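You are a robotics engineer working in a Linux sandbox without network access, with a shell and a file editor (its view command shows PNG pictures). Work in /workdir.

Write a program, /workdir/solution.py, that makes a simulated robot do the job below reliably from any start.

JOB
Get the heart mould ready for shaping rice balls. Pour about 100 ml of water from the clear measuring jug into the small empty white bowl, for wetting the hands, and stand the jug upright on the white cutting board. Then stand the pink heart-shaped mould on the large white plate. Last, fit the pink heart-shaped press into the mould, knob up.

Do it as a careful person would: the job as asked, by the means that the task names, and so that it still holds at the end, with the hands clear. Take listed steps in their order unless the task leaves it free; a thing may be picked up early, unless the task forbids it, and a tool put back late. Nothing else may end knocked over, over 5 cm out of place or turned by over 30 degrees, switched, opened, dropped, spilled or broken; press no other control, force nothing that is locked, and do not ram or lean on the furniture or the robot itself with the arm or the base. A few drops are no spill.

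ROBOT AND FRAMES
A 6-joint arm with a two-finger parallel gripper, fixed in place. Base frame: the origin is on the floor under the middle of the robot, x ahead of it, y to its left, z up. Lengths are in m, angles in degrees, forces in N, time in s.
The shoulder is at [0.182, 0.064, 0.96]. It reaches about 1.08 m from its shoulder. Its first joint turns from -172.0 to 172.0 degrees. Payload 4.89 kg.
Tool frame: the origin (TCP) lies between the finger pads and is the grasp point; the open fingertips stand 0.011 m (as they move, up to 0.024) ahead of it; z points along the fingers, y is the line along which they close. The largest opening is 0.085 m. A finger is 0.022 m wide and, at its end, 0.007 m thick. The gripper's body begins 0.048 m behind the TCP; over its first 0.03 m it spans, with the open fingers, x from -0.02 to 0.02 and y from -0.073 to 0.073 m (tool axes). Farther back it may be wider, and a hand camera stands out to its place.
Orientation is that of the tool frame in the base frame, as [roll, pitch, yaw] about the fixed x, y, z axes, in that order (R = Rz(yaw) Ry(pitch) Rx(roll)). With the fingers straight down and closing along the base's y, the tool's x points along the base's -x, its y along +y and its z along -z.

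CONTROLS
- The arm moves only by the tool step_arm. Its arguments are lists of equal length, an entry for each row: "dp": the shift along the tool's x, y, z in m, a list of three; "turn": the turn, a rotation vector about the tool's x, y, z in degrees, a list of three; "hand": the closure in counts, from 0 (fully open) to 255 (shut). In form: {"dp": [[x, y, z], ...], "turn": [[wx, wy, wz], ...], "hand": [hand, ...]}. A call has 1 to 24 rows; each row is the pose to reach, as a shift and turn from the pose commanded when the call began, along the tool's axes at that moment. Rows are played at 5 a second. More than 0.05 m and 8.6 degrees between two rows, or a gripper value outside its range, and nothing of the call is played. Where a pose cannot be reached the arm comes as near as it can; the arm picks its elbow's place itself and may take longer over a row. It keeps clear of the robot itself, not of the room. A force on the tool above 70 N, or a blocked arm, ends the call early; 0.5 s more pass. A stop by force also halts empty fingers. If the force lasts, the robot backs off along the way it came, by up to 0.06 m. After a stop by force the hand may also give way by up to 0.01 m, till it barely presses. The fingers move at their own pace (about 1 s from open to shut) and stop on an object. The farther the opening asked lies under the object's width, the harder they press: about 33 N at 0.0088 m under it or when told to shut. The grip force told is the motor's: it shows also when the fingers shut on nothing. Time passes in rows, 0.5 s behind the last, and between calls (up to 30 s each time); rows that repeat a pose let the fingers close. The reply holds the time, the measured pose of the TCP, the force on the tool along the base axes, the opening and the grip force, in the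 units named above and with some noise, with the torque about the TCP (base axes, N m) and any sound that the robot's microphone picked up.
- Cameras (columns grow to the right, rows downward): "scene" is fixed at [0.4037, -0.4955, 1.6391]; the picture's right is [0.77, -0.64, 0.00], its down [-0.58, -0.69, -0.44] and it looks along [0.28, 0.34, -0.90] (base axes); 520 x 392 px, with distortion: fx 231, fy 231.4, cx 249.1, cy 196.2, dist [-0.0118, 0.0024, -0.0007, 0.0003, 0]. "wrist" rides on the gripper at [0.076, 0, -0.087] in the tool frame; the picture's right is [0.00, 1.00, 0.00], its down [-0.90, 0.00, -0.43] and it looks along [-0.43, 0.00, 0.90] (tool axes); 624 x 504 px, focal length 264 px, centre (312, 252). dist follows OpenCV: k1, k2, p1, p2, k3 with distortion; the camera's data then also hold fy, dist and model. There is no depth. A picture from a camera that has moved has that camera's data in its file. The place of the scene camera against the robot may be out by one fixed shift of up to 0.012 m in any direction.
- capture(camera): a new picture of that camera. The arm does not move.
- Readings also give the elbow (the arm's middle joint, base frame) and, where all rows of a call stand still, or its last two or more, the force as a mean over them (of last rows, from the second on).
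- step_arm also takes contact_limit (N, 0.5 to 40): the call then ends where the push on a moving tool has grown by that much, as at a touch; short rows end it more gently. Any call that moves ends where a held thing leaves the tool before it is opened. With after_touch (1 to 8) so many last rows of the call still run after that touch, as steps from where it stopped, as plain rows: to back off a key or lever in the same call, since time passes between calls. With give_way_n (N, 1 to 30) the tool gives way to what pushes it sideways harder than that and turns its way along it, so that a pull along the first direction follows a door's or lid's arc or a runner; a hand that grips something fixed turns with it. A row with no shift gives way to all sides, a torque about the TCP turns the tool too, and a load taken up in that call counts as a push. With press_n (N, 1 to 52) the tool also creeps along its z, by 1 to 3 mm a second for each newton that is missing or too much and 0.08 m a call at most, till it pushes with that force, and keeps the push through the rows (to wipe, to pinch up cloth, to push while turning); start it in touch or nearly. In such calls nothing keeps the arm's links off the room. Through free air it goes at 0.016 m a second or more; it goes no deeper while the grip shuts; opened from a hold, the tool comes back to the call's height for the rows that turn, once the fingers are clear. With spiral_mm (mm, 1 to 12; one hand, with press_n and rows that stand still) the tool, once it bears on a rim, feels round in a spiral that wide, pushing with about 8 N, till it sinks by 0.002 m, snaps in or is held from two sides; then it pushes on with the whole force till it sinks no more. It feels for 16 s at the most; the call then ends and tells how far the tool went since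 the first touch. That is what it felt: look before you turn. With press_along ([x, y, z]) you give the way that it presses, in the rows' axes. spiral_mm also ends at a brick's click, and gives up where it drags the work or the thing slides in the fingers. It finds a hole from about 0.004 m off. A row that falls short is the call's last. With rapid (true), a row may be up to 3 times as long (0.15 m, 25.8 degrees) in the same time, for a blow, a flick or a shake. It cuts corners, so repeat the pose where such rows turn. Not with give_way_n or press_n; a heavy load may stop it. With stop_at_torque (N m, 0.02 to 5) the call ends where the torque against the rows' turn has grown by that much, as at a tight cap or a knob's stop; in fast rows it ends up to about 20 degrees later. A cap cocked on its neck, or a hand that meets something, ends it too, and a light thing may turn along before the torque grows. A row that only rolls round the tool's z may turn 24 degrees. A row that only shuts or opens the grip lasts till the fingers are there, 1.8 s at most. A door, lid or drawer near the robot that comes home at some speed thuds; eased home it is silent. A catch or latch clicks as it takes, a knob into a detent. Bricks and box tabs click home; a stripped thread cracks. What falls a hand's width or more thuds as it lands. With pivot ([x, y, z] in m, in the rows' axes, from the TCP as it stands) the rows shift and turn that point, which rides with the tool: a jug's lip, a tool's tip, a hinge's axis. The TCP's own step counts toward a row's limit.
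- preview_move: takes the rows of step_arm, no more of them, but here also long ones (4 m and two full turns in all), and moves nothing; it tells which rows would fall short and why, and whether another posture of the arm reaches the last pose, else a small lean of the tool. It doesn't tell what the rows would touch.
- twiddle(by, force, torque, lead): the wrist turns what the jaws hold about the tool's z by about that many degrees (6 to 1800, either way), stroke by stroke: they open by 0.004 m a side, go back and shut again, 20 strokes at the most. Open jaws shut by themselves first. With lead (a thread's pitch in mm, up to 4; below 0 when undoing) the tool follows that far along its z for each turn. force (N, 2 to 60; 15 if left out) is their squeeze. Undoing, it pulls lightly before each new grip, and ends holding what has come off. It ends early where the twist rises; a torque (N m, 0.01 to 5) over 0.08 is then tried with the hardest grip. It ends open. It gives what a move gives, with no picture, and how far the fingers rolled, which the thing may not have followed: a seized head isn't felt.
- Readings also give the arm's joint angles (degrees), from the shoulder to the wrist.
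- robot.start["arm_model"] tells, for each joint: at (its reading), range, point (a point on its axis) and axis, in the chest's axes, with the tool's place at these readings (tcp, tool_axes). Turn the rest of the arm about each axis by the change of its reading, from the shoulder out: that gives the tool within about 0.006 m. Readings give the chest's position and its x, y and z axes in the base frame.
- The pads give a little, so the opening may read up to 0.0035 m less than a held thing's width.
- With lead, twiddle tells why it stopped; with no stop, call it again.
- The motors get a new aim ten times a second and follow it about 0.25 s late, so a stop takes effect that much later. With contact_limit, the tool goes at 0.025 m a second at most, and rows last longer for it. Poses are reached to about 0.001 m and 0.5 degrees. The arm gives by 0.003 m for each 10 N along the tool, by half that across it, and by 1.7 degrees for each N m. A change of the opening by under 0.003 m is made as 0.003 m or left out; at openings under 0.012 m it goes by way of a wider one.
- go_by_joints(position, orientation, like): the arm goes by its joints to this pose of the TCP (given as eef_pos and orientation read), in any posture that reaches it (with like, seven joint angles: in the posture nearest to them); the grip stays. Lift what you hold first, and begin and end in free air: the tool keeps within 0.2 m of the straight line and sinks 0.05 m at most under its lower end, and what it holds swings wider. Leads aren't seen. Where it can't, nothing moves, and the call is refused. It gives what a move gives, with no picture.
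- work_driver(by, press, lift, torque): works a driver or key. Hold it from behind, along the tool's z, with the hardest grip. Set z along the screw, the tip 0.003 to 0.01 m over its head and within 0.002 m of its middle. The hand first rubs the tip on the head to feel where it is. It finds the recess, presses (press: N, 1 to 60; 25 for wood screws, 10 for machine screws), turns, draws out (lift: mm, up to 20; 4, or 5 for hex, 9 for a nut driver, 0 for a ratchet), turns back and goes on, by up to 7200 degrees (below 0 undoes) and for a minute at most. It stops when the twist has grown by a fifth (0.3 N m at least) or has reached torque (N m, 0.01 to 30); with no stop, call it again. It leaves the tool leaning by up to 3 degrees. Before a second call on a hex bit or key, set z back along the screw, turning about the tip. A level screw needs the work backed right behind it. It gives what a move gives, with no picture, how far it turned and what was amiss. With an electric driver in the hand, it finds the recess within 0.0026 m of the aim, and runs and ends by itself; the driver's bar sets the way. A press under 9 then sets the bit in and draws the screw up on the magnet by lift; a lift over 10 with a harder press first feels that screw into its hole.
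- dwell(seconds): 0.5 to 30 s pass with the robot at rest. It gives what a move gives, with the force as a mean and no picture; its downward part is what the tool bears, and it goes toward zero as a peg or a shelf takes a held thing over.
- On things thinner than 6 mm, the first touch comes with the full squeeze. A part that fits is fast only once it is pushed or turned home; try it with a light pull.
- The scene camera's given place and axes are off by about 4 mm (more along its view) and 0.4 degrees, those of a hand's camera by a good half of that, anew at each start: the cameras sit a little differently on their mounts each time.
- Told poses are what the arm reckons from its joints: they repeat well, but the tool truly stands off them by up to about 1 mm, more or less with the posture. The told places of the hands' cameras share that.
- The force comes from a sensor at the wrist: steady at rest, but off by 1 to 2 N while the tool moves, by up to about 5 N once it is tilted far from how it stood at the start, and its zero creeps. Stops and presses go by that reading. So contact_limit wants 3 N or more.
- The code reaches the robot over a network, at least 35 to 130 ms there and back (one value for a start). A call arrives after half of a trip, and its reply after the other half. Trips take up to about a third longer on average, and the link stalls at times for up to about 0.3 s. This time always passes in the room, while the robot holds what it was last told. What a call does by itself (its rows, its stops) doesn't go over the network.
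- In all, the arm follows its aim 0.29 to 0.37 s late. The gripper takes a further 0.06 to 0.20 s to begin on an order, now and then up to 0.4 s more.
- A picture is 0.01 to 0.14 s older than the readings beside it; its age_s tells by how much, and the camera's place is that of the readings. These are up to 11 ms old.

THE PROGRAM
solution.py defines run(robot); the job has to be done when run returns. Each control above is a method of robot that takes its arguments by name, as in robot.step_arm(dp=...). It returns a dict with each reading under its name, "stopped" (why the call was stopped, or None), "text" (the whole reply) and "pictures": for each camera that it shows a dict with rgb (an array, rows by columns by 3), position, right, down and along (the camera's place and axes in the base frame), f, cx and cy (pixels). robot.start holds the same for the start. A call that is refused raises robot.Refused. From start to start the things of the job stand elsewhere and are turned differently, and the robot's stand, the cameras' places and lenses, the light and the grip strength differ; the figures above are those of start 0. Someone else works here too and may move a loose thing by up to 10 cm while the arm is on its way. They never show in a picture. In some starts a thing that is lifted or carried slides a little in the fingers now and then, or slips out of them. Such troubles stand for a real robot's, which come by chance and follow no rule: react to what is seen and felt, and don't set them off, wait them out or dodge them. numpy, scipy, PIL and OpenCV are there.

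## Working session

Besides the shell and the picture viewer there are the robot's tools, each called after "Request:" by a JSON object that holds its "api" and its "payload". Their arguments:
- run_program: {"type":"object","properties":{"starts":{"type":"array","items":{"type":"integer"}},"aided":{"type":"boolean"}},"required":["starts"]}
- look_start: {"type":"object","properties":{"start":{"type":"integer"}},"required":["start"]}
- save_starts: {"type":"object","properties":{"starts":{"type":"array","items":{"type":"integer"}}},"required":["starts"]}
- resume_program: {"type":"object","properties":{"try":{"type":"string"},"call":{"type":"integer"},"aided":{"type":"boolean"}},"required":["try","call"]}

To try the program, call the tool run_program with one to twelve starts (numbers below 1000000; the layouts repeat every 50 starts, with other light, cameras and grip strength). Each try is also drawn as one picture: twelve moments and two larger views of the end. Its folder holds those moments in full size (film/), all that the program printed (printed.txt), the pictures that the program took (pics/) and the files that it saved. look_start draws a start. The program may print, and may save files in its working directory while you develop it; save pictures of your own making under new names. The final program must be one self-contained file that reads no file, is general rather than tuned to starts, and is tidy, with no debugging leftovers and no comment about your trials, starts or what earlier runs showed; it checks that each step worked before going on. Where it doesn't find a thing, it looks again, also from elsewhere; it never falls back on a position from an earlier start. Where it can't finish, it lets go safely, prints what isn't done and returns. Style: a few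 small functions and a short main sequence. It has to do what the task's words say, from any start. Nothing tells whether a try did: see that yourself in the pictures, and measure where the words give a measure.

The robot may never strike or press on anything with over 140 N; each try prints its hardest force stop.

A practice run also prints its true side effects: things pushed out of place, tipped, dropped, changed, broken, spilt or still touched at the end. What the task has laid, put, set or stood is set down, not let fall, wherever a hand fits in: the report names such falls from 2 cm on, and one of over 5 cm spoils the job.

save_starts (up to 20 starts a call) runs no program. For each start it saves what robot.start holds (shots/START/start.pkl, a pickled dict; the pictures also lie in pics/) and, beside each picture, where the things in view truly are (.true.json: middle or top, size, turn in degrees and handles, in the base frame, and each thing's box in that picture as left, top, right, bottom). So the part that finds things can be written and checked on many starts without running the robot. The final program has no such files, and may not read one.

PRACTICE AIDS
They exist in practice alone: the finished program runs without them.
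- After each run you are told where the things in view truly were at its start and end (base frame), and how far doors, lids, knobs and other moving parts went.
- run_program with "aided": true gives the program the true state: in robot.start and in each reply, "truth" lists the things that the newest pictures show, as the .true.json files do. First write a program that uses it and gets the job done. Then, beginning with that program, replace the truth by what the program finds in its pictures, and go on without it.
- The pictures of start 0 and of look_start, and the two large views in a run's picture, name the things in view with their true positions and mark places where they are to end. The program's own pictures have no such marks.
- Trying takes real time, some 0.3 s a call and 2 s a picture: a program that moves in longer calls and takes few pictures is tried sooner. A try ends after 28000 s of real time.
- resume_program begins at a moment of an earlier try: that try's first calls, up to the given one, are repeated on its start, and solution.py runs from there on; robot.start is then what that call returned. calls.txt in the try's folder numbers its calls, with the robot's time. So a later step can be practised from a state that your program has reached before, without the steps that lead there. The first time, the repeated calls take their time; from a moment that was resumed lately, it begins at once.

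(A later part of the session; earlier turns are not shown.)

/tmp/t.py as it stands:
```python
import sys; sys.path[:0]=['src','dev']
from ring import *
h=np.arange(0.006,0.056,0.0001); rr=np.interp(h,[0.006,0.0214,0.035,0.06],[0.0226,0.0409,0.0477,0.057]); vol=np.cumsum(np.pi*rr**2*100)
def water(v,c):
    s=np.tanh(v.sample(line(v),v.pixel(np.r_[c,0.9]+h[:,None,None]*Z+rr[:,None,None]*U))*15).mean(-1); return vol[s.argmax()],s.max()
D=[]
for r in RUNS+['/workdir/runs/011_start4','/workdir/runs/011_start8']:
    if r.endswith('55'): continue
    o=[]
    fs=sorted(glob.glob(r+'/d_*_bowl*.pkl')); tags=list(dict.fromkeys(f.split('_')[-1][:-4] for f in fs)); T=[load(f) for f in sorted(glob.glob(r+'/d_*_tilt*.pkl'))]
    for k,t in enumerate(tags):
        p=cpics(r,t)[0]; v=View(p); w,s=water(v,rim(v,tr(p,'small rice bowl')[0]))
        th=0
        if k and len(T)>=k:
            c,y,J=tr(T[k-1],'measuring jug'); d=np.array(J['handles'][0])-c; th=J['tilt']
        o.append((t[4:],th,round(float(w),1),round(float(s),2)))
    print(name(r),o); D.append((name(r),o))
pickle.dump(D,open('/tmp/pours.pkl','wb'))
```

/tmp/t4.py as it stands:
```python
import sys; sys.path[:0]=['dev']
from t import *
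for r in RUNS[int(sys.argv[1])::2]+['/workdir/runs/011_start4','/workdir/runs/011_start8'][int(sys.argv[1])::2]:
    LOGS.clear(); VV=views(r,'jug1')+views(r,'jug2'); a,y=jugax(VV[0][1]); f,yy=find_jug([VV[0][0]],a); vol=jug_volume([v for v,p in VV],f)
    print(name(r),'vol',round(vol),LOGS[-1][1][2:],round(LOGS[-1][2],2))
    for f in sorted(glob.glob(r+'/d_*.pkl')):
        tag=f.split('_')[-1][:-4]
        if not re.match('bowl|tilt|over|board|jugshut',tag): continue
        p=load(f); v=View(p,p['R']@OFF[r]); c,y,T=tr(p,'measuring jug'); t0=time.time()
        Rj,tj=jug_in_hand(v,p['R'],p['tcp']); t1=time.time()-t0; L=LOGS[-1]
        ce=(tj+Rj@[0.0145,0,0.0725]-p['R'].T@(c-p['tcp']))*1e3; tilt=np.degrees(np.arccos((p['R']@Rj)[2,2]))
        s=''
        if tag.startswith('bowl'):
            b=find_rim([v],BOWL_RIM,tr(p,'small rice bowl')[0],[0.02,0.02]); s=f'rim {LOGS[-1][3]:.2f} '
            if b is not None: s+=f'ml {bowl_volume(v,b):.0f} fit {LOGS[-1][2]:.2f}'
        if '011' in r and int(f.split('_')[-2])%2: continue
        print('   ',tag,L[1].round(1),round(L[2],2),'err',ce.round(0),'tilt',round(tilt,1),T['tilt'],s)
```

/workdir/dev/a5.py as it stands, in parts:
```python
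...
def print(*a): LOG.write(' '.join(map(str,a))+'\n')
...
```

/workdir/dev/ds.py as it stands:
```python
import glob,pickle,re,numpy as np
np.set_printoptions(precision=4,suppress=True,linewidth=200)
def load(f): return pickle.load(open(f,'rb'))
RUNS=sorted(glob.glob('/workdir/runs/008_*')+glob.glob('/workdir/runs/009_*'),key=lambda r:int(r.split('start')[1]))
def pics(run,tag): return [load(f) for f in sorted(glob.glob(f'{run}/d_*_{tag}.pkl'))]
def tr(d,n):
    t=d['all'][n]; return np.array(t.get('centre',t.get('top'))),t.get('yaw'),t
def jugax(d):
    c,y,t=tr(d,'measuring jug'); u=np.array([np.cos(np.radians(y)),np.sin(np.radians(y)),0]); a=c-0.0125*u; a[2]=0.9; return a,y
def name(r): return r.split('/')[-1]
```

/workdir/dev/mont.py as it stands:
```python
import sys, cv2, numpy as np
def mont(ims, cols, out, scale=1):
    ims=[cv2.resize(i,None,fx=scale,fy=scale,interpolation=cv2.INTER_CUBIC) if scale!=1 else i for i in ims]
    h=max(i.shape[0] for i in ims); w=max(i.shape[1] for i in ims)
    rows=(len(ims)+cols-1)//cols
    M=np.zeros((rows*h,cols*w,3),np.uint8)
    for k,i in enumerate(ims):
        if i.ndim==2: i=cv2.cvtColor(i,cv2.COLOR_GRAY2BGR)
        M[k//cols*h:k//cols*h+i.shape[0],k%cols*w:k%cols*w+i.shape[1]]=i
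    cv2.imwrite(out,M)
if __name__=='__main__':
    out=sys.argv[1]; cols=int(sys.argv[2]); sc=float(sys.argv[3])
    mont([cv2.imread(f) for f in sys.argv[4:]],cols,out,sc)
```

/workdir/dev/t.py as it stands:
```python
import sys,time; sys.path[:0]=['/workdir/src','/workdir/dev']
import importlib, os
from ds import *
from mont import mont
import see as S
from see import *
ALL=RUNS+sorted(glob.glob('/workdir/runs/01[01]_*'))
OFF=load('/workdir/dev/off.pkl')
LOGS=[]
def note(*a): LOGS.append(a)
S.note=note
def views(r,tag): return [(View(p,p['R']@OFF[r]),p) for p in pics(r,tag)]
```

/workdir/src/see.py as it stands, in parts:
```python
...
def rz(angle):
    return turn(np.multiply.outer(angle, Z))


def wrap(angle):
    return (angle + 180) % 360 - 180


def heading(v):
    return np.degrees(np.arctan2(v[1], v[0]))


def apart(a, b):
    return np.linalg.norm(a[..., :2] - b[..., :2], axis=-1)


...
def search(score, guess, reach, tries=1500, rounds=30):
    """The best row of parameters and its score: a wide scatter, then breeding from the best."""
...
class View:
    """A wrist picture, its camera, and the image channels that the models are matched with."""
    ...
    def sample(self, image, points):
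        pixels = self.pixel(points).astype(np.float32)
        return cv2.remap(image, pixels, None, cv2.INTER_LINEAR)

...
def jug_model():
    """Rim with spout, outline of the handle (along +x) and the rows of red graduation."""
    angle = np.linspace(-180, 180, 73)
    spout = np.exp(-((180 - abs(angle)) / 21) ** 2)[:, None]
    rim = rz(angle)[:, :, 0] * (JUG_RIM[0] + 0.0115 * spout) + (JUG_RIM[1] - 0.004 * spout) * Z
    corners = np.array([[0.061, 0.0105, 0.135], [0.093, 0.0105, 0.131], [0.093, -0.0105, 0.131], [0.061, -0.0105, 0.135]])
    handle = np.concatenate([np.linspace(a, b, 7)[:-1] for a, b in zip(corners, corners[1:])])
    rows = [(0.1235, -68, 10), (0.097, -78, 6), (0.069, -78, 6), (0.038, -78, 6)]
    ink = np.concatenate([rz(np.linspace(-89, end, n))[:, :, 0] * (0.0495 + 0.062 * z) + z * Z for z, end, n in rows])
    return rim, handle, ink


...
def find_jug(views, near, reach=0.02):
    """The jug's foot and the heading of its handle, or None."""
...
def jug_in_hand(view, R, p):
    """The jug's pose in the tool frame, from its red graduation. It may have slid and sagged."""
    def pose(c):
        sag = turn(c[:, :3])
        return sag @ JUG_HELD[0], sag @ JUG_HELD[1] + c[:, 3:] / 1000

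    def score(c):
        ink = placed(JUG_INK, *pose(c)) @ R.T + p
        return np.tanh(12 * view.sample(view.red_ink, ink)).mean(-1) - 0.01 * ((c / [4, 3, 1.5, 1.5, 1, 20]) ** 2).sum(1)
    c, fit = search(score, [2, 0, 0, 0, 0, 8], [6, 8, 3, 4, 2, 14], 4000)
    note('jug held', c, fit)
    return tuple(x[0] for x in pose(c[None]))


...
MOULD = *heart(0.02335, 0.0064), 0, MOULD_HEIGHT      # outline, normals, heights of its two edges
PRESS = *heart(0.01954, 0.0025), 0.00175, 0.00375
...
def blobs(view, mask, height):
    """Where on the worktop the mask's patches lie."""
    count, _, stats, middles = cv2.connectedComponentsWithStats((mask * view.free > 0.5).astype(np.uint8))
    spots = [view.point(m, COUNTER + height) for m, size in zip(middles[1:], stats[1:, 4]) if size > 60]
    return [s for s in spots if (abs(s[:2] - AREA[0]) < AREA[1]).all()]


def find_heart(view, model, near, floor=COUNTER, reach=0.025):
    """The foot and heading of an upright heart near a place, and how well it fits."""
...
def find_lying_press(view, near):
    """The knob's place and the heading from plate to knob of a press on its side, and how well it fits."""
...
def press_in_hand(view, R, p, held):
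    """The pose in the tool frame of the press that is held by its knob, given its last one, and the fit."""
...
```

```bash
cd /workdir && cat > /tmp/t5.py <<'E'
import sys; sys.path[:0]=['dev']
from t import *
D=[]
for r in RUNS:
    VV=views(r,'jug1')+views(r,'jug2')+views(r,'jug3'); a,y=jugax(VV[0][1]); f,yy=find_jug([VV[0][0]],a); D.append((VV,f,y))
for z,end,n in [(0.1235, -68, 10), (0.097, -78, 6), (0.069, -78, 6), (0.038, -78, 6)]:
    def score(c):
        ang=c[:,2:3]+np.linspace(-89,end,n); P=np.stack([np.cos(np.radians(ang))*c[:,:1],np.sin(np.radians(ang))*c[:,:1],c[:,1:2]+0*ang],-1)
        return np.mean([[np.tanh(20*v.sample(v.red_ink,P@rz(y).T+f)).mean(-1) for v,p in VV] for VV,f,y in D],(0,1))
    print(z,0.0495+0.062*z,search(score,[0.0495+0.062*z,z,0],[0.004,0.01,6]))
E
cat > /tmp/t6.py <<'E'
import sys; sys.path[:0]=['dev']
from t import *
M,P='heart rice mould','heart rice press'
for r in RUNS:
    out=name(r)
    for tag,n,mod,oth in(('mould1',M,MOULD,PRESS),('press1',P,PRESS,MOULD),('pair',M,MOULD,PRESS)):
        for v,p in views(r,tag)[:1]:
            c,y,T=tr(p,n); fl=0.906 if tag=='pair' else 0.9
            B=blobs(v,v.pink>0.03,0.02); b=min(B,key=lambda b:apart(b,c)); t0=time.time()
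            f,yy,s=find_heart(v,mod,b,fl); t1=time.time()-t0; s2=find_heart(v,oth,b,fl)[2]; s3=find_lying_press(v,b)[2]
            out+=f' | {tag} n{len(B)} {apart(b,c)*1e3:.0f} {((f-c)[:2]*1e3).round(1)} {wrap(yy-y):.1f} {s:.2f}/{s2:.2f}/{s3:.2f}'
    print(out,round(t1,2))
for r in('011_start14','011_start57'):
    v,p=views('/workdir/runs/'+r,'press1')[-1]; c,y,T=tr(p,P); print(c,find_lying_press(v,c),find_heart(v,PRESS,c)[2])
E
export OMP_NUM_THREADS=1; python /tmp/t5.py > /tmp/o0 2>&1 & python /tmp/t6.py > /tmp/o1 2>&1; wait; cat /tmp/o0 /tmp/o1 | sed 's/  */ /g'
```

```text
0.1235 0.057157 (array([ 0.0582, 0.1204, -0.6025]), np.float32(0.25471792))
0.097 0.055514 (array([ 0.0566, 0.0941, -0.5024]), np.float32(0.22319901))
0.069 0.053778000000000006 (array([ 0.0546, 0.0653, -1.3617]), np.float32(0.22199805))
0.038 0.051856 (array([ 0.0526, 0.0355, -1.238 ]), np.float32(0.25080034))
008_start2 | mould1 n2 8 [ 0.9 -0.8] -0.1 1.00/0.39/0.65 | press1 n1 7 [ 0.9 -0.9] -0.1 1.00/0.45/0.67 | pair n2 10 [-1.6 -0. ] 0.1 1.00/0.44/0.68 0.14
008_start3 | mould1 n2 10 [1.4 1.1] -0.4 1.00/0.38/0.55 | press1 n1 6 [0.6 1.8] 0.2 1.00/0.44/0.66 | pair n3 8 [1.1 2.7] 0.4 1.00/0.42/0.65 0.14
009_start4 | mould1 n2 5 [0.3 0.3] -0.3 1.00/0.38/0.59 | press1 n1 7 [ 0.6 -0.7] -0.5 1.00/0.45/0.66 | pair n2 3 [0.3 2.1] -0.3 1.00/0.44/0.60 0.14
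008_start5 | mould1 n2 10 [-0.4 -0.7] 0.5 1.00/0.41/0.62 | press1 n1 5 [ 0.3 -0.6] 0.5 1.00/0.40/0.64 | pair n5 12 [-0.2 -0.2] -0.1 1.00/0.43/0.63 0.14
009_start6 | mould1 n2 13 [-1.2 0.4] -0.3 1.00/0.44/0.67 | press1 n1 8 [-0.9 0.2] -0.5 1.00/0.45/0.65 | pair n2 13 [0.9 2. ] 0.4 1.00/0.29/0.68 0.14
008_start7 | mould1 n2 5 [-0.1 0.2] -0.2 1.00/0.37/0.55 | press1 n1 7 [-0.3 0. ] 0.2 1.00/0.43/0.66 | pair n2 5 [ 0.8 -0.4] -0.7 1.00/0.45/0.66 0.14
009_start8 | mould1 n2 13 [ 1.3 -2.2] -0.1 0.94/0.38/0.54 | press1 n1 6 [0.1 0.2] 0.3 0.98/0.44/0.63 | pair n3 12 [0.1 0.4] -0.1 1.00/0.33/0.68 0.14
009_start9 | mould1 n1 6 [ 2.4 -0.6] 0.5 0.97/0.43/0.55 | press1 n1 6 [ 0.2 -0.6] 0.1 0.92/0.42/0.63 | pair n1 12 [-0.5 -1.6] 0.0 1.00/0.44/0.67 0.14
009_start10 | mould1 n2 14 [0.9 0.2] -0.4 1.00/0.38/0.58 | press1 n1 6 [-0.1 -0.3] -0.3 1.00/0.41/0.65 | pair n2 18 [ 1. -0.4] -0.7 1.00/0.39/0.64 0.13
009_start11 | mould1 n2 13 [ 0.4 -0.3] 0.5 1.00/0.36/0.62 | press1 n1 4 [-0.8 1.4] 0.2 1.00/0.39/0.67 | pair n2 17 [ 0.1 -1.2] 0.4 1.00/0.33/0.63 0.14
009_start13 | mould1 n1 2 [-1.3 0.1] -0.7 1.00/0.40/0.53 | press1 n1 6 [-1.8 0.1] -0.3 1.00/0.44/0.64 | pair n2 4 [-0.4 2.3] -0.0 1.00/0.46/0.64 0.14
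009_start14 | mould1 n2 7 [0.1 0.2] -0.3 1.00/0.42/0.55 | press1 n1 7 [0.9 0. ] 0.3 1.00/0.45/0.63 | pair n2 12 [1.4 1.3] 0.2 1.00/0.36/0.65 0.13
009_start18 | mould1 n2 12 [1.3 0.7] -0.1 1.00/0.34/0.55 | press1 n1 4 [0.5 1.8] -0.6 1.00/0.44/0.66 | pair n3 8 [ 0.4 -1. ] 0.3 1.00/0.42/0.69 0.14
009_start24 | mould1 n2 9 [0.6 0.2] 0.2 1.00/0.32/0.60 | press1 n1 5 [2. 2.1] -0.1 1.00/0.44/0.66 | pair n2 13 [ 0.2 -1.8] -0.1 1.00/0.46/0.67 0.14
009_start55 | mould1 n2 9 [-0.7 -0.4] 0.8 1.00/0.37/0.59 | press1 n1 5 [-0.3 0.2] 0.2 1.00/0.41/0.67 0.13
009_start57 | mould1 n2 5 [-1. -0.3] 0.0 1.00/0.43/0.57 | press1 n1 6 [-1.3 -0.5] 0.5 1.00/0.44/0.64 | pair n2 3 [-0.1 -0.1] -0.2 1.00/0.45/0.68 0.14
[0.559 0.324 0.917] (array([0.5668, 0.3058, 0.9125]), np.float64(-61.757923083118854), np.float32(0.9032618)) 0.54322934
[0.595 0.041 0.917] (array([0.5983, 0.0205, 0.9125]), np.float64(-80.30901056949364), np.float32(0.6744728)) 0.5857184
```

```bash
cd /workdir && python - <<'E'
s=open('src/see.py').read()
s=s.replace("rows = [(0.1235, -68, 10), (0.097, -78, 6), (0.069, -78, 6), (0.038, -78, 6)]","rows = [(0.1204, -68.5, 10), (0.0941, -78.5, 6), (0.0653, -78.5, 6), (0.0355, -78.5, 6)]")
s=s.replace("np.linspace(-89, end, n))[:, :, 0] * (0.0495 + 0.062 * z)","np.linspace(-89.5, end, n))[:, :, 0] * (0.0503 + 0.066 * z)")
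s=s.replace("- 0.01 * ((c / [4, 3, 1.5, 1.5, 1, 20]) ** 2).sum(1)","- 0.01 * ((c / [4, 3, 1.5, 1.5, 1, 30]) ** 2).sum(1)")
s=s.replace("search(score, [2, 0, 0, 0, 0, 8], [6, 8, 3, 4, 2, 14], 4000)","search(score, [3, 0, 0, 0, 0, 15], [7, 6, 3, 4, 2, 21], 6000)")
open('src/see.py','w').write(s)
E
cat > /tmp/t7.py <<'E'
import sys; sys.path[:0]=['dev']
from t import *
M,P='heart rice mould','heart rice press'
for r in ALL:
    held=None
    for f in sorted(glob.glob(r+'/d_*.pkl')):
        tag=f.split('_')[-1][:-4]
        if tag not in('press3','pressshut','pressheld','pair'): continue
        p=load(f); v=View(p,p['R']@OFF[r]); c,y,T=tr(p,P); R,t=p['R'],p['tcp']
        if tag=='press3':
            foot=np.r_[c[:2],0.9]-rz(y)@[0,0.0008,0]; held=R.T@rz(y),R.T@(foot-t); continue
        if p['gap']<0.02: continue
        t0=time.time(); h,fit=press_in_hand(v,R,t,held); Rw=R@h[0]; cw=t+R@h[1]+Rw@[0,0.0008,0.028]
        print(name(r),tag,LOGS[-1][1].round(1),'fit %.2f'%fit,'err',(R.T@(cw-c)*1e3).round(1),'yaw %.1f'%wrap(heading(Rw[:,0])-y),'tilt %.1f'%np.degrees(np.arccos(Rw[2,2])),T['tilt'],round(time.time()-t0,1))
E
export OMP_NUM_THREADS=1; python /tmp/t4.py 1 > /tmp/o0 2>&1 & python /tmp/t7.py > /tmp/o1 2>&1; wait; cat /tmp/o1 | sed 's/  */ /g'; head -36 /tmp/o0 | sed 's/  */ /g' | cut -c1-80
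```

```text
008_start2 pressheld [-0.2 1.5 -0.9 -1.6 -0.1 -0. ] fit 0.74 err [-0.5 -1.4 -0.4] yaw 0.9 tilt 1.5 0 0.2
008_start2 pair [-0.2 0.8 -0.3 -1.8 -0. 1.2] fit 0.68 err [-1.1 -1.8 1.5] yaw 0.2 tilt 0.6 0 0.2
008_start3 pressheld [-0.5 -0.6 -0.7 -1.1 -0. -0.2] fit 0.72 err [-1.2 -0.2 -0.4] yaw 0.6 tilt 0.8 1 0.2
008_start3 pair [-0.7 -0.8 -0.7 -0.1 -0. 0.6] fit 0.66 err [2.4 0.3 0.4] yaw 0.6 tilt 0.9 1 0.2
009_start4 pressheld [ 1.9 -1.1 0.3 -0.7 -0.1 -0.5] fit 0.84 err [-0.3 -0.1 -0.5] yaw 0.4 tilt 2.3 0 0.2
009_start4 pair [ 0.6 -0.7 1.1 0.2 -0.1 0.2] fit 0.81 err [ 0.4 0.9 -0.6] yaw -0.5 tilt 1.1 0 0.2
008_start5 pressheld [ 0. 0. -0. -0.7 -0.1 0.9] fit 0.82 err [-0.8 1.6 0.3] yaw 0.1 tilt 0.0 0 0.2
008_start5 pair [ 8.7 -1.5 0.3 0.4 -0.1 -1.2] fit 0.74 err [-0.1 1.2 1.9] yaw -0.3 tilt 8.5 8 0.2
009_start6 pressheld [-1.2 0.3 -0.4 -0.8 -0.1 0.9] fit 0.80 err [ 0.9 -1.3 1. ] yaw 0.4 tilt 0.6 0 0.2
009_start6 pair [ 2.4 -0.4 0.1 -0.5 -0. 1.5] fit 0.78 err [ 0.9 -1.3 1.9] yaw -0.2 tilt 2.4 4 0.2
008_start7 pressheld [-0.3 -0.7 -0.2 -0.5 0. 0.1] fit 0.76 err [-0.2 0.6 -0.2] yaw -0.9 tilt 0.6 0 0.2
008_start7 pair [ 0.5 0.1 0.8 -2.5 -0.1 0.1] fit 0.81 err [-2.2 0.6 0.1] yaw -1.9 tilt 0.6 0 0.2
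009_start8 pressheld [-0.1 -1.5 -0.6 -0.6 -0.1 0.3] fit 0.84 err [-0.7 -1.4 0.1] yaw 0.6 tilt 1.3 1 0.2
009_start8 pair [-0.3 0. 0.7 -1.6 -0. 2.1] fit 0.70 err [-0.7 -1.2 1.5] yaw -1.4 tilt 0.8 1 0.2
009_start9 pressheld [-1.6 0.4 0.8 -0.9 -0. 0.1] fit 0.76 err [-1.5 0.7 1.7] yaw -0.2 tilt 1.5 3 0.2
009_start10 pressheld [-1.6 1.1 -0.6 0.2 0.2 0.5] fit 0.84 err [0.1 0.2 1. ] yaw 0.6 tilt 2.0 1 0.2
009_start10 pair [-1.4 1.2 -1. -1. 0.2 1. ] fit 0.70 err [-0.9 0.3 0.9] yaw 0.7 tilt 1.9 0 0.2
009_start11 pressheld [-1. -0.9 -0.2 -1.5 0.2 -0.3] fit 0.73 err [-1.1 1. -0.4] yaw 0.2 tilt 1.4 0 0.2
009_start13 pressheld [ 1.2 0.5 1.1 -0.4 -0.1 0.4] fit 0.83 err [-0.9 0.6 0.3] yaw -0.2 tilt 0.9 0 0.2
009_start13 pair [ 1.4 -0.5 1.1 1.7 -0. -0. ] fit 0.78 err [ 1.5 0.6 -0. ] yaw -0.1 tilt 1.6 1 0.2
009_start14 pressheld [ 0.1 0.5 0.6 -1.3 -0.1 0.7] fit 0.85 err [-0.4 -1.1 0.9] yaw 0.4 tilt 0.7 0 0.2
009_start14 pair [ 6.5 0.2 0.9 -0.5 0.1 -1. ] fit 0.78 err [-0.9 -0.3 2.1] yaw 0.2 tilt 6.3 8 0.2
009_start18 pressheld [-1.9 -0.2 0.2 -1.1 0.1 1.2] fit 0.72 err [-1.3 -0.7 0.4] yaw 0.1 tilt 2.0 0 0.2
009_start18 pair [-5.2 -0.3 0.5 -0.7 0.1 0.3] fit 0.72 err [-0.6 -1.7 1.6] yaw -0.2 tilt 5.4 4 0.2
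009_start24 pressheld [-0. -2.6 0.7 0.2 -0. 1.3] fit 0.85 err [-0.7 1.6 0.8] yaw -0.7 tilt 2.6 0 0.2
009_start24 pair [ 1.8 -1.1 0.7 -1.5 -0. 2.2] fit 0.78 err [-1.5 1.6 1.9] yaw -0.8 tilt 1.8 0 0.3
009_start55 pressheld [ 1.2 0.6 -0.1 -1.1 -0.1 0.8] fit 0.73 err [-0.7 1. -0.1] yaw 0.1 tilt 1.2 1 0.2
009_start57 pressheld [-0.2 1.7 -0.1 -1.4 0. 0.3] fit 0.83 err [-0.6 0.9 -0.5] yaw -0.4 tilt 2.0 0 0.2
009_start57 pair [ 7.2 -1.4 3.2 -0.4 0.1 -0.6] fit 0.76 err [-0.5 0.1 1.1] yaw 0.5 tilt 7.9 7 0.2
010_start11 pressheld [ 0.5 -0.3 -0.2 0. -0. 1.1] fit 0.71 err [-0.8 -0.8 1.2] yaw -0.2 tilt 0.7 0 0.2
010_start11 pressheld [ 0.6 -0.9 -0.2 0.4 0. 0.7] fit 0.71 err [ 0. -0.5 0.7] yaw 0.3 tilt 1.0 0 0.2
010_start11 pressheld [ 0.3 -0.5 -0.2 -0. 0. 0.6] fit 0.71 err [-0.6 -0.1 0.8] yaw 0.3 tilt 0.4 0 0.2
010_start11 pressheld [ 0.3 -0.7 -0.4 0.4 -0.1 0.7] fit 0.71 err [-0.3 -0.3 0.8] yaw 0.0 tilt 0.9 0 0.2
010_start14 pressheld [-0.2 -0. -0.3 -1.5 0.1 0.1] fit 0.74 err [-0.6 0.3 -0.1] yaw 0.3 tilt 0.1 0 0.2
010_start14 pressheld [11.3 -0.6 -1.5 -0.8 0. -0.2] fit 0.00 err [-49.5 -9.4 -83.9] yaw -97.1 tilt 11.6 2 0.2
010_start14 pressheld [ 6. 0.4 2. 0.7 0. -0.1] fit 0.01 err [-48.6 9.2 -85.2] yaw -101.1 tilt 6.1 0 0.2
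010_start14 pressheld [-2.4 0.1 -1.3 0.2 0. 0. ] fit 0.01 err [-49. 12.1 -84. ] yaw -97.9 tilt 2.1 0 0.2
010_start55 pressheld [-0. 0.6 -0.6 0.2 0. 0.9] fit 0.76 err [-0.4 -0.5 0.9] yaw 0.7 tilt 1.1 3 0.2
010_start55 pressheld [ 3.2 0.4 -4.7 0.4 -0. -0.7] fit 0.80 err [-0.1 0.6 -0.1] yaw 0.4 tilt 3.5 4 0.2
010_start55 pressheld [ 2.9 0.8 -4.6 0.2 0.1 -0.5] fit 0.80 err [ 0.6 0.4 -0.6] yaw 0.4 tilt 3.4 4 0.2
010_start55 pressheld [ 7.3 1.5 -4.7 -0.6 -0.1 -0.2] fit 0.77 err [-0.3 0. 0.3] yaw -0.1 tilt 7.5 7 0.2
010_start9 pressheld [ 0.1 0.8 -0. -1.6 -0. 1.5] fit 0.60 err [-1.1 -0.4 1.4] yaw -0.5 tilt 0.7 1 0.2
010_start9 pressheld [-0.2 -0.8 0. -0.7 0. 0.8] fit 0.50 err [-1.1 0.1 0.2] yaw -0.0 tilt 0.6 0 0.2
010_start9 pressheld [17.7 -0.3 -4.4 -0.4 0. -0.4] fit 0.01 err [-101.5 72. -98.8] yaw -99.2 tilt 18.1 103 0.2
010_start9 pressheld [-2.4 -0.2 -0.8 -0.1 0. -0.5] fit 0.01 err [-161.5 96.9 -96.6] yaw -97.9 tilt 2.4 103 0.2
011_start10 pressshut [ 0.5 -1.7 -0. 0.7 -0.1 0.5] fit 0.83 err [1.2 0.3 0.5] yaw 0.0 tilt 1.7 0 0.2
011_start10 pressheld [ 0.5 -1.7 -0.6 -0. -0.2 1. ] fit 0.85 err [0.1 0.4 0.7] yaw 0.6 tilt 1.8 0 0.2
011_start10 pressheld [ 2.7 -0.1 0.3 -0.2 -0.1 -0.1] fit 0.62 err [0.7 0.1 1.2] yaw -1.2 tilt 2.5 2 0.2
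011_start10 pressheld [ 2.4 1.5 0.5 -1.4 -0.1 -0.5] fit 0.67 err [-0.6 -0. 0.8] yaw -1.4 tilt 2.5 2 0.2
011_start10 pressheld [ 6.3 -1.4 -1.2 0.5 -0.2 -0.5] fit 0.66 err [0.1 0.8 1.1] yaw 0.4 tilt 6.6 6 0.2
011_start10 pressheld [ 6.6 -0.2 0.5 0. -0. -1.1] fit 0.72 err [0.8 0.8 0.2] yaw -0.7 tilt 6.3 6 0.2
011_start10 pressheld [ 6.8 1.8 0.8 -2.2 -0.1 -1.3] fit 0.71 err [-0.1 1. 0.5] yaw -1.5 tilt 6.9 6 0.2
011_start10 pressheld [ 6.4 -1. -0.1 0.2 0. -1.5] fit 0.70 err [0.3 0.3 0.3] yaw -0.7 tilt 6.2 5 0.2
011_start10 pressheld [ 6.7 -0.9 0.1 0.3 0. -1.1] fit 0.68 err [1.1 1. 0.2] yaw -0.8 tilt 6.8 6 0.2
011_start10 pressheld [ 6.7 -0.7 0.2 0.2 -0. -1.7] fit 0.71 err [0.8 0.4 0.5] yaw -1.0 tilt 6.4 6 0.2
011_start10 pressshut [-1.8 0.2 -0.8 1.2 0. -0.7] fit 0.80 err [ 1.2 -0.2 -0.8] yaw 0.8 tilt 1.8 0 0.2
011_start10 pressheld [-1.9 -0.9 -1.3 1.8 -0.2 -1. ] fit 0.84 err [ 1.5 -0.3 -0.8] yaw 1.3 tilt 2.3 1 0.2
011_start10 pressheld [-5. -1.4 -0. 2.4 0. -1.3] fit 0.83 err [ 1.7 -0.8 -0.3] yaw 0.9 tilt 5.5 4 0.2
011_start10 pressheld [-7.4 0.1 0.5 0.5 0.3 -1.1] fit 0.80 err [ 0.8 -0.5 -0.4] yaw 0.2 tilt 7.6 7 0.2
011_start10 pressheld [-7.7 0.1 0.2 0.8 0.1 -1.3] fit 0.79 err [ 1. -0.4 0.3] yaw 0.5 tilt 8.0 7 0.2
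011_start10 pressheld [-11. 0.7 0.2 0.3 0.1 -2.5] fit 0.81 err [ 0.6 -0.6 -0.1] yaw 1.2 tilt 11.3 10 0.2
011_start10 pressheld [-11.3 0.6 0. 0.7 0.2 -2.8] fit 0.82 err [ 0.2 -0.6 -0.7] yaw 1.4 tilt 11.7 10 0.2
011_start10 pressheld [-11.2 0.6 0.2 0.5 0.1 -3.2] fit 0.80 err [ 0.3 -0.8 -0.6] yaw 1.3 tilt 11.6 10 0.2
011_start10 pressheld [-13.3 -1. 1.3 1.4 0.1 -2.5] fit 0.83 err [ 1.5 -0.1 0.3] yaw -0.1 tilt 13.6 12 0.2
011_start10 pressheld [-13.2 -0.9 1.4 1.3 0. -2.6] fit 0.82 err [ 1. -0.7 -0.7] yaw -0.1 tilt 13.5 12 0.2
011_start11 pressshut [ 1.6 -3.8 1. 2.1 0. -1.5] fit 0.68 err [ 0.6 0.1 -1.9] yaw -1.0 tilt 4.0 0 0.2
011_start11 pressheld [ 1.5 -2. -0.1 0.3 -0.1 -0.4] fit 0.65 err [-0.7 -0.1 -1. ] yaw -0.6 tilt 2.4 0 0.2
011_start11 pressheld [ 1.5 -2.2 -0. 0.2 -0.1 -0.5] fit 0.67 err [-0.4 -0.1 -0.3] yaw -0.5 tilt 3.0 0 0.2
011_start11 pressheld [ 1.2 -1.6 0. -0.2 -0.1 -0.1] fit 0.64 err [-0.7 0.6 -0.3] yaw 0.1 tilt 1.9 0 0.2
011_start11 pressheld [ 1.8 -2.5 0.8 0.9 -0.1 -1. ] fit 0.68 err [-0.4 -0. -0.8] yaw -0.7 tilt 3.0 0 0.2
011_start11 pressheld [ 1.1 -1.8 -0.3 0. -0.1 -0.2] fit 0.65 err [-1.3 -0. -0.4] yaw -0.2 tilt 2.3 0 0.2
011_start11 pressheld [-1.8 -0.9 0.2 0. -0.1 -1.7] fit 0.65 err [-0. -0.2 -0.2] yaw -0.7 tilt 2.0 3 0.2
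011_start11 pressheld [-1.4 -2. 0. 0.6 -0.1 -2.2] fit 0.67 err [-0.6 -0.2 -0.3] yaw -0.9 tilt 2.6 3 0.2
011_start11 pressheld [-1.4 -3.1 -0.4 1.1 -0.2 -1.6] fit 0.71 err [-0.2 0.2 -0.6] yaw -0.5 tilt 3.6 3 0.2
011_start11 pressheld [-1.6 -2. 0. 0.5 -0.2 -2. ] fit 0.67 err [-0.8 0.5 -0.4] yaw -0.5 tilt 2.2 3 0.2
011_start11 pressshut [-1.2 -0.5 0.8 -0. 0.2 -0.4] fit 0.78 err [-0.2 -1. -0.6] yaw 0.2 tilt 1.2 0 0.2
011_start11 pressheld [-1.3 -1.2 1. 0.1 0.1 0.3] fit 0.71 err [ 0.3 -0.9 -0. ] yaw 0.0 tilt 1.7 0 0.2
011_start11 pressheld [-1.3 -1.9 1.2 0.5 0.1 0.4] fit 0.72 err [ 0.5 -1. 0.6] yaw -0.2 tilt 2.3 0 0.2
011_start11 pressheld [-1.5 -0.8 0.7 0.5 0.1 -0.1] fit 0.71 err [ 0.3 -0.3 -0.5] yaw 0.3 tilt 1.7 0 0.2
011_start11 pressheld [-1. -2.2 1.3 0.9 0.1 0.4] fit 0.73 err [-0.1 -0.9 -0.3] yaw -0.3 tilt 2.4 0 0.2
011_start11 pressheld [-1.1 -1.6 1.1 0.7 0. 0.1] fit 0.72 err [ 0.3 -0.5 0.2] yaw -0.1 tilt 2.0 0 0.2
011_start11 pressheld [-1.6 -1.5 0.9 0.7 0.1 -0.2] fit 0.72 err [ 0.1 -0.9 -0.4] yaw 0.1 tilt 2.2 0 0.2
011_start11 pressheld [-1.3 -1.9 1. 0.7 0.1 0.2] fit 0.73 err [ 0.5 -0.5 0.1] yaw 0.0 tilt 2.6 0 0.2
011_start11 pressheld [-1.2 -1.4 1. 0.5 0.1 -0.1] fit 0.70 err [-0.1 -0.3 -0.3] yaw -0.1 tilt 1.9 0 0.2
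011_start11 pressheld [-1.4 -1.8 1. 0.6 0. 0.2] fit 0.71 err [-0. -0.3 -0.1] yaw -0.1 tilt 2.3 0 0.2
011_start14 pressshut [ 0.3 -1.2 -0.6 0.5 -0.1 0.1] fit 0.65 err [ 0.8 1.2 -0.1] yaw 0.6 tilt 1.2 0 0.2
011_start14 pressheld [ 0.3 -0.8 -0.7 0. -0.1 0.3] fit 0.64 err [-0. 0.7 0.4] yaw 0.7 tilt 0.8 0 0.2
011_start14 pressheld [ 0.6 -1.6 -0.6 0.6 -0.1 0.3] fit 0.61 err [0.6 0.5 0.7] yaw -0.1 tilt 1.4 0 0.2
011_start14 pressheld [ 0.4 -2.9 -0.7 1.4 -0. 0.1] fit 0.65 err [ 1. 0.9 -0.1] yaw -0.0 tilt 2.6 0 0.2
011_start14 pressheld [ 0.3 -1.8 -0.8 0.4 -0.1 0.7] fit 0.62 err [0.3 0.9 0.4] yaw 0.0 tilt 1.8 0 0.2
011_start18 pressshut [ 2.2 -4.1 0.5 2.1 -0. -0.3] fit 0.78 err [ 0.7 -0.1 -0.5] yaw -0.5 tilt 4.6 0 0.2
011_start18 pressheld [ 1.7 -1.7 0.9 0.3 -0. -0.2] fit 0.71 err [-0.3 0.3 -0.2] yaw -0.9 tilt 2.4 0 0.2
011_start18 pressheld [ 1.8 -1. 0.9 -0.4 -0.1 -0.1] fit 0.69 err [-0.6 0.2 0.4] yaw -0.9 tilt 1.8 0 0.2
011_start18 pressheld [ 4.7 -2.2 -0.4 0.9 -0. -1.1] fit 0.73 err [ 0.1 0.4 -0.1] yaw 0.0 tilt 4.9 3 0.2
011_start18 pressheld [ 5.1 -2.5 -0.2 0.8 0. -1.2] fit 0.71 err [-0.7 0.6 0.2] yaw 0.2 tilt 5.8 3 0.2
011_start18 pressheld [ 4.8 0.1 0.4 -0.8 -0.2 -1.6] fit 0.67 err [-1.2 -0.1 -0.4] yaw -0.4 tilt 4.9 3 0.2
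011_start18 pressheld [ 7.2 0.9 0.8 -1.3 -0.1 -1.7] fit 0.69 err [-1.4 0.8 0.6] yaw -0.6 tilt 7.0 6 0.2
011_start18 pressheld [ 7.4 -1.5 -0.2 0.2 -0. -1.7] fit 0.70 err [-1.2 0.8 -0. ] yaw 0.4 tilt 7.3 6 0.2
011_start18 pressheld [ 7.6 -1.5 -0.1 -0.1 0.1 -1.5] fit 0.72 err [-1.2 -0. 0.4] yaw 0.3 tilt 7.8 6 0.2
011_start18 pressheld [ 7.5 -1.5 -0.2 0.6 0. -1.8] fit 0.70 err [-0.9 1.1 0.5] yaw 0.4 tilt 7.8 6 0.2
011_start18 pressshut [-1.3 -1.7 -0.1 0.9 0. -0.1] fit 0.68 err [ 0.4 -0.3 -0.2] yaw 0.1 tilt 2.1 0 0.2
011_start18 pressheld [-1.5 -2.5 0.2 1.3 0. 0.3] fit 0.67 err [ 0.3 -1.1 0.1] yaw -0.2 tilt 2.9 0 0.2
011_start18 pressheld [-5.7 -0.3 0.1 -0.2 0.1 -0.6] fit 0.69 err [-0.1 -0.7 0.4] yaw -0.2 tilt 6.3 5 0.2
011_start18 pressheld [-7.5 1.2 -0.7 -1.3 0.1 -1.3] fit 0.72 err [-0.5 -0.8 0.2] yaw 1.4 tilt 8.0 7 0.2
011_start18 pressheld [-8. -0.4 0.7 -0.2 0.1 -0.8] fit 0.69 err [-0.3 -1.2 1.2] yaw 0.1 tilt 7.5 6 0.2
011_start18 pressheld [-7.9 0.9 -0.7 -1.2 0. -1.3] fit 0.72 err [-1.1 -0.5 0.5] yaw 1.4 tilt 8.3 7 0.2
011_start18 pressheld [-10.2 -3.6 4. 1.7 0.3 -0.2] fit 0.71 err [ 0.3 -0.6 1.5] yaw -3.4 tilt 11.3 10 0.2
011_start18 pressheld [-9.9 0.2 1.2 -1.1 0.1 -1.1] fit 0.73 err [-1.1 -0.2 0.7] yaw -0.7 tilt 10.2 10 0.2
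011_start18 pressheld [-12.5 1.7 0.1 -1.6 0.1 -2.6] fit 0.74 err [-1.1 -0.7 -0.4] yaw 1.2 tilt 12.4 11 0.2
011_start18 pressheld [-12.4 1.3 0.6 -1.6 0.1 -2.4] fit 0.76 err [-1.3 -0.5 0.5] yaw 0.6 tilt 12.6 11 0.2
011_start55 pressshut [ 1.1 -3.7 -1. 2. -0. -0.7] fit 0.69 err [ 0.9 0.5 -0.8] yaw -0.0 tilt 3.8 0 0.2
011_start55 pressheld [ 1.2 -0.8 -1. 1.1 -0.1 -0.3] fit 0.59 err [ 0.1 0.6 -0.9] yaw 0.5 tilt 1.5 2 0.2
011_start55 pressheld [ 1. -0. -1.4 0.5 -0.3 0. ] fit 0.56 err [-0.1 -0.1 -0.1] yaw 0.4 tilt 1.1 1 0.2
011_start55 pressheld [ 1.2 -0.8 -0.6 0.8 -0. -0.2] fit 0.60 err [ 0.7 0.7 -0.7] yaw -0.4 tilt 1.2 2 0.2
011_start55 pressheld [ 1.4 0.4 -0.1 0.5 -0. -0.6] fit 0.57 err [-0.1 0.2 -1.1] yaw -0.4 tilt 1.5 2 0.2
011_start55 pressheld [ 1.4 0.4 -0.5 0.4 -0.1 -0.3] fit 0.58 err [-0.2 0.3 -0.7] yaw -0.5 tilt 1.9 2 0.2
011_start55 pressheld [ 1.3 0.2 -0.9 0.4 -0.2 -0. ] fit 0.57 err [-0. 0.5 -0.7] yaw -0.2 tilt 1.4 2 0.2
011_start55 pressheld [ 1.4 -2.5 -1.3 2. -0. -0.3] fit 0.63 err [ 0.1 0.6 -0.7] yaw 0.7 tilt 2.7 2 0.2
011_start55 pressheld [ 1.1 0. -0.9 0.4 -0.2 0.2] fit 0.55 err [-0.5 0.4 -0.4] yaw -0.1 tilt 1.5 2 0.2
011_start55 pressheld [ 1.4 -1. -0.5 1.2 -0.1 -0.8] fit 0.59 err [ 0.3 0.3 -0.6] yaw -0.5 tilt 1.4 2 0.2
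011_start55 pressshut [-1. -1.8 0.2 1.8 0.1 -0.5] fit 0.74 err [ 1.2 -0.3 -0.8] yaw -0.2 tilt 2.1 0 0.2
011_start55 pressheld [-0.7 -2.4 0.9 1.9 0.1 -0. ] fit 0.74 err [ 0.8 -0.8 -0.3] yaw -0.4 tilt 2.1 0 0.2
011_start55 pressheld [-0.9 0.4 0.3 -0.1 0.1 -0.1] fit 0.75 err [-0.8 -1. -0.6] yaw -0.3 tilt 1.0 0 0.2
011_start55 pressheld [-0.7 -1.2 0.4 1.1 0. -0.6] fit 0.73 err [ 0.2 -0.3 -0.4] yaw 0.1 tilt 1.4 0 0.2
011_start55 pressheld [-0.9 0.5 0.3 0. 0.1 -0.1] fit 0.73 err [-0.2 -0.7 -0.8] yaw 0.2 tilt 0.9 0 0.2
011_start55 pressheld [-0.8 -1.4 0.3 1.2 0.1 -0. ] fit 0.72 err [ 0.4 -0.2 -0.1] yaw -0.3 tilt 1.6 0 0.2
011_start55 pressheld [-1.1 -0.7 0.5 0.9 0.2 -0.2] fit 0.75 err [ 0.5 -0.6 -0.6] yaw 0.0 tilt 0.5 1 0.2
011_start57 pressshut [ 0.1 -1.3 -1.8 1.8 -0.2 0.6] fit 0.67 err [0.8 0.6 0.2] yaw 0.7 tilt 1.5 0 0.2
011_start57 pressheld [ 0.5 -2.3 -2.1 2.1 -0.1 0.5] fit 0.67 err [0.7 0.9 0.9] yaw 1.0 tilt 2.5 0 0.2
011_start57 pressheld [ 0. -0.2 -1.8 0.8 -0.2 0.8] fit 0.68 err [-0.7 1.1 0.5] yaw 0.7 tilt 0.4 0 0.2
011_start57 pressheld [ 0.4 -1.6 -2. 1.7 -0.1 0.7] fit 0.67 err [0. 1.2 0.6] yaw 1.3 tilt 1.8 0 0.2
011_start57 pressheld [ 0.3 -1.1 -1.7 1.6 -0. 0.4] fit 0.69 err [0.7 1.1 0.2] yaw 0.6 tilt 1.4 0 0.2
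011_start57 pressheld [ 0.4 -1.9 -2.3 1.9 -0.1 0.5] fit 0.68 err [0.8 0.6 0.8] yaw 1.2 tilt 1.8 0 0.2
011_start6 pressshut [ 1.5 -2.5 -0.1 1.9 -0.1 0.5] fit 0.85 err [ 1. -0.1 0.1] yaw 0.1 tilt 2.9 0 0.2
011_start6 pressheld [ 1.8 -3.2 -0.2 2.1 0. 0.7] fit 0.84 err [0.3 0.8 0.3] yaw 0.1 tilt 3.6 0 0.2
011_start6 pressheld [ 1.5 -0.8 -0.4 0. -0.1 0.9] fit 0.84 err [-0.9 0.5 0.2] yaw 0.4 tilt 2.2 1 0.2
011_start6 pressheld [ 1.6 -2.4 0.1 1.7 -0.1 0.4] fit 0.83 err [-0.2 0.7 0.4] yaw -0.2 tilt 3.2 0 0.2
011_start6 pressheld [ 1.5 -2. -0.1 1. 0. 0.2] fit 0.84 err [ 0.5 0.2 -0.1] yaw -0.0 tilt 2.6 0 0.2
011_start6 pressheld [ 1.9 -3.2 -0.1 2.2 0. 0.6] fit 0.84 err [0.3 0.6 0.5] yaw -0.0 tilt 3.8 0 0.2
011_start6 pressheld [ 1.9 -2.5 0. 1.5 0. 0.4] fit 0.84 err [0. 0.4 0.2] yaw -0.1 tilt 3.2 0 0.2
011_start6 pressheld [ 6.6 0.4 0.9 -0.1 -0.1 -1.1] fit 0.75 err [-1. 0.8 0.1] yaw -0.4 tilt 6.8 5 0.2
011_start6 pressheld [ 6.2 -0.7 0.4 0.4 0. -1.2] fit 0.80 err [-0.2 0.7 -0.4] yaw -0.4 tilt 6.3 5 0.2
011_start6 pressheld [ 6.5 -0.1 0.8 0.6 -0. -1. ] fit 0.75 err [0.2 0.7 0.2] yaw -0.4 tilt 6.7 5 0.2
011_start6 pressshut [ 0.5 -2. 1.8 1.1 0. 1.2] fit 0.87 err [ 0.4 -0.5 0.9] yaw -1.8 tilt 2.0 0 0.2
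011_start6 pressheld [-0.1 -1.2 1.3 1.5 0.1 1. ] fit 0.85 err [ 0.8 -0.9 0.7] yaw -0.8 tilt 1.2 1 0.2
011_start6 pressheld [ 0.4 -0.9 1.8 0.6 0. 1.7] fit 0.84 err [ 0.4 -1.3 1.2] yaw -1.3 tilt 0.8 1 0.2
011_start6 pressheld [-2.8 -0.8 0.6 1.7 -0. -0.4] fit 0.81 err [ 1.5 -1.4 0.4] yaw -0.6 tilt 2.3 2 0.2
011_start6 pressheld [-2.3 -1.4 1.3 1.4 -0. -0.1] fit 0.81 err [ 1. -1.2 0.9] yaw -1.4 tilt 2.8 3 0.2
011_start6 pressheld [-2.5 -0.8 0.5 1.6 -0.1 -0.7] fit 0.81 err [ 1.1 -0.8 0.2] yaw 0.4 tilt 2.2 3 0.2
011_start6 pressheld [-2.2 0.3 1.2 0.6 -0. 0.1] fit 0.80 err [ 0.5 -1. 1.1] yaw -0.3 tilt 2.6 3 0.2
011_start6 pressheld [-7.1 -0.8 1.6 1.6 0. -0.9] fit 0.77 err [ 0.6 -0.9 0.5] yaw -1.0 tilt 6.5 7 0.2
011_start6 pressheld [-6.7 0.9 1.7 -0.3 0. -1.2] fit 0.76 err [-0.3 -1.5 1. ] yaw -1.0 tilt 6.9 8 0.2
011_start6 pressheld [-7.2 -1. 1.3 1.5 0.1 -1.1] fit 0.77 err [ 1.4 -1. 0.5] yaw -0.8 tilt 7.0 7 0.2
011_start9 pressshut [ 1.3 -1.9 0.1 1.6 -0.1 -0.3] fit 0.67 err [ 0.5 0.8 -0.3] yaw -0.1 tilt 2.3 0 0.2
011_start9 pressheld [ 0.9 -1.7 -0.1 0.9 -0.1 -0.4] fit 0.64 err [-0. 0.1 -0. ] yaw -0.4 tilt 1.2 1 0.2
011_start9 pressheld [ 1. 0.5 -0.1 -0.4 -0.2 0. ] fit 0.63 err [-0.9 0.6 0.4] yaw 0.1 tilt 0.8 0 0.2
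011_start9 pressheld [ 1.4 -2.3 0.2 1.6 -0.1 -0.3] fit 0.61 err [0.7 0.7 0.1] yaw -0.8 tilt 2.2 1 0.2
011_start9 pressheld [ 0.7 -1.7 0.2 1.4 -0.1 -1.5] fit 0.48 err [ 1. 0.5 -1.6] yaw -0.7 tilt 1.8 0 0.2
011_start9 pressheld [ -0.6 -10. -3. -2.6 0. -4.1] fit 0.40 err [-6.5 1.7 -4. ] yaw 2.6 tilt 9.7 0 0.2
011_start9 pressheld [ 0.8 -3. -0.3 2.5 -0.1 -1.6] fit 0.55 err [ 1.4 0.3 -1.8] yaw -0.2 tilt 2.8 0 0.2
011_start9 pressheld [ 1.1 -3. 0.2 2. -0.1 -0. ] fit 0.59 err [ 0.9 -0. 0.1] yaw -0.8 tilt 2.9 0 0.2
011_start9 pressheld [ 1.1 -1.9 0.2 1.1 -0.1 0.3] fit 0.66 err [ 0.6 0.9 -0.1] yaw -0.3 tilt 2.2 0 0.2
011_start9 pressheld [ 0.3 -1.6 -2.2 0.6 -0.4 0.8] fit 0.67 err [0.1 0. 1.1] yaw 1.6 tilt 1.5 0 0.2
011_start9 pressshut [-2.1 -1.6 -0.9 1.8 -0.1 -1.4] fit 0.82 err [ 1.6 -0.8 -1.5] yaw 1.9 tilt 2.5 0 0.2
011_start9 pressheld [-1.7 -1.6 -0.5 1.1 0.1 0.3] fit 0.76 err [ 0.5 -0.3 -0. ] yaw 1.0 tilt 2.7 0 0.2
011_start9 pressheld [-1. -1.6 -0.1 1.3 0.2 -0.3] fit 0.67 err [0.6 0.1 0.3] yaw 0.1 tilt 1.7 0 0.2
011_start9 pressheld [-6.4 -0.7 0.2 0.6 0.2 -1.7] fit 0.79 err [ 0.1 -0.4 0.9] yaw 0.6 tilt 6.3 5 0.2
011_start9 pressheld [-6.3 -0.5 0.1 0.5 0.1 -2. ] fit 0.77 err [ 0.2 -0.4 -0.1] yaw 1.2 tilt 6.6 5 0.2
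011_start9 pressheld [-6.5 -0.2 0.1 0.2 0.1 -2. ] fit 0.78 err [ 0.2 -0.4 0.3] yaw 0.8 tilt 6.4 5 0.2
011_start9 pressheld [-6.1 -0.9 0.1 0.8 0.2 -1.8] fit 0.77 err [ 0.3 -0.6 0.5] yaw 0.7 tilt 6.1 5 0.2
011_start9 pressheld [-6.4 -0.5 0.3 0.5 0.2 -1.4] fit 0.77 err [-0.2 -0.3 0.3] yaw 1.0 tilt 6.3 5 0.2
011_start9 pressheld [-6.7 0.4 -0.4 0.4 0.1 -2.2] fit 0.75 err [-0.1 -0.8 -0.5] yaw 1.2 tilt 6.5 5 0.2
011_start9 pressheld [-6.4 -0.5 0.5 0.5 0.1 -1.7] fit 0.79 err [-0. -0.2 0.9] yaw 0.8 tilt 6.3 5 0.2
008_start3 vol 184 [0.0293 0.05 ] 0.34
 bowl0 [ 1.6 -0.7 0.2 0.5 0.3 15.3] 0.32 err [0. 4. 5.] tilt 2.0 2 rim 0.97 ml 0
 over [ 1.5 -0.6 0.4 0.7 0.4 16.2] 0.34 err [-0. 4. 5.] tilt 1.7 1 
 bowl65 [ 1.5 -0.7 0.3 0.6 0.3 15.7] 0.34 err [1. 4. 5.] tilt 1.7 1 rim 0.97 ml 
 bowl68 [ 1.5 -0.6 0.3 0.5 0.3 15.2] 0.33 err [1. 4. 4.] tilt 1.3 1 rim 0.97 ml 
 board [ 2.4 -0.9 0.5 -0.1 -0. 14.2] 0.3 err [-1. 3. 3.] tilt 2.7 2 
008_start5 vol 192 [0.0305 0.0498] 0.46
 bowl0 [ 1.4 0.4 0.3 -0.2 -0. 13.6] 0.45 err [-0. 2. 3.] tilt 1.4 1 rim 0.97 ml 
 over [ 4.4 0.5 0.5 -0.2 -0.1 16.7] 0.59 err [-0. 2. 3.] tilt 4.4 4 
 bowl65 [ 4.4 0.2 0.2 0.3 0.2 22.1] 0.37 err [-0. 3. 2.] tilt 4.4 4 rim 0.96 ml 
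 bowl68 [ 2.1 0.3 -0. 0.8 0. 24.1] 0.32 err [0. 4. 1.] tilt 2.1 4 rim 0.96 ml 86
 board [ 3.7 0.2 0.4 0. -0. 26. ] 0.19 err [-1. 3. 3.] tilt 3.7 4 
008_start7 vol 246 [0.038 0.0502] 0.47
 bowl0 [ 1.8 0.5 0.5 -0.6 -0.1 15.4] 0.42 err [-2. 3. 4.] tilt 1.8 1 rim 0.98 ml
 over [ 2.1 0.4 0.7 -1. -0.2 15.1] 0.43 err [-2. 3. 4.] tilt 2.4 2 
 bowl65 [ 4.5 0.6 0.8 -0.8 -0.2 19.4] 0.34 err [-2. 3. 4.] tilt 4.2 4 rim 0.98 m
 bowl68 [ 4.5 0.6 0.8 -0.7 -0.1 19. ] 0.33 err [-2. 3. 4.] tilt 4.2 4 rim 0.98 m
 board [-2.4 1.4 -0.3 0.4 0. 22.7] 0.21 err [1. 7. 0.] tilt 2.5 4 
009_start9 vol 231 [0.0359 0.0505] 0.4
 bowl0 [-0.6 0.8 0.6 -1.1 -0.3 5.6] 0.52 err [-1. 3. 5.] tilt 0.8 1 rim 0.97 ml 
 over [-0.5 0.7 0.4 -1.2 -0.4 5.1] 0.55 err [-2. 3. 5.] tilt 1.2 2 
 tilt [-0.6 0.7 0.9 -0.8 -0.1 6.2] 0.91 err [-1. 3. 5.] tilt 64.8 64 
 bowl65 [-0.3 1.1 1.1 -0.9 -0.2 7.2] 0.39 err [-2. 3. 7.] tilt 1.1 1 rim 0.92 ml
 tilt [ 0.8 0.8 0.8 -0.5 -0. 10.6] 0.94 err [-2. 3. 5.] tilt 68.8 68 
 bowl68 [ 1.1 1. 0.8 -1. -0.2 10.5] 0.47 err [-2. 3. 5.] tilt 1.5 1 rim 0.95 ml 
 board [ 1.1 0.8 0.2 -0.6 -0.4 9.4] 0.28 err [-1. 2. 5.] tilt 1.2 0 
009_start11 vol 216 [0.0337 0.0504] 0.43
 bowl0 [ 0.2 1.2 0.6 -1. -0.2 7.4] 0.58 err [-1. 2. 4.] tilt 1.5 1 rim 0.98 ml 0
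 over [ 0.3 1.2 0.6 -0.7 -0.1 8. ] 0.58 err [-1. 3. 6.] tilt 1.3 1 
 tilt [ 0.2 1.1 0.6 -0.6 -0. 7.3] 0.88 err [-1. 2. 5.] tilt 65.2 65 
 bowl65 [ 0.4 1.2 0.2 -0.9 -0.4 6.9] 0.58 err [-1. 2. 4.] tilt 1.3 1 rim 0.98 ml
 tilt [ 0.9 1.1 0.4 -0.6 -0.1 10. ] 0.91 err [-1. 2. 5.] tilt 69.1 69 
 bowl68 [ 2.3 0.9 0.3 -1.1 -0.3 13.5] 0.57 err [-0. 2. 5.] tilt 2.2 1 rim 0.98 m
 board [ 2.1 0.8 0.1 -0.7 -0.3 12.2] 0.43 err [-0. 2. 3.] tilt 2.4 2 
009_start14 vol 189 [0.0301 0.0502] 0.37
 bowl0 [ 1.8 0.7 0.4 -0.1 -0. 11.8] 0.43 err [0. 3. 3.] tilt 1.8 2 rim 0.98 ml 0
```

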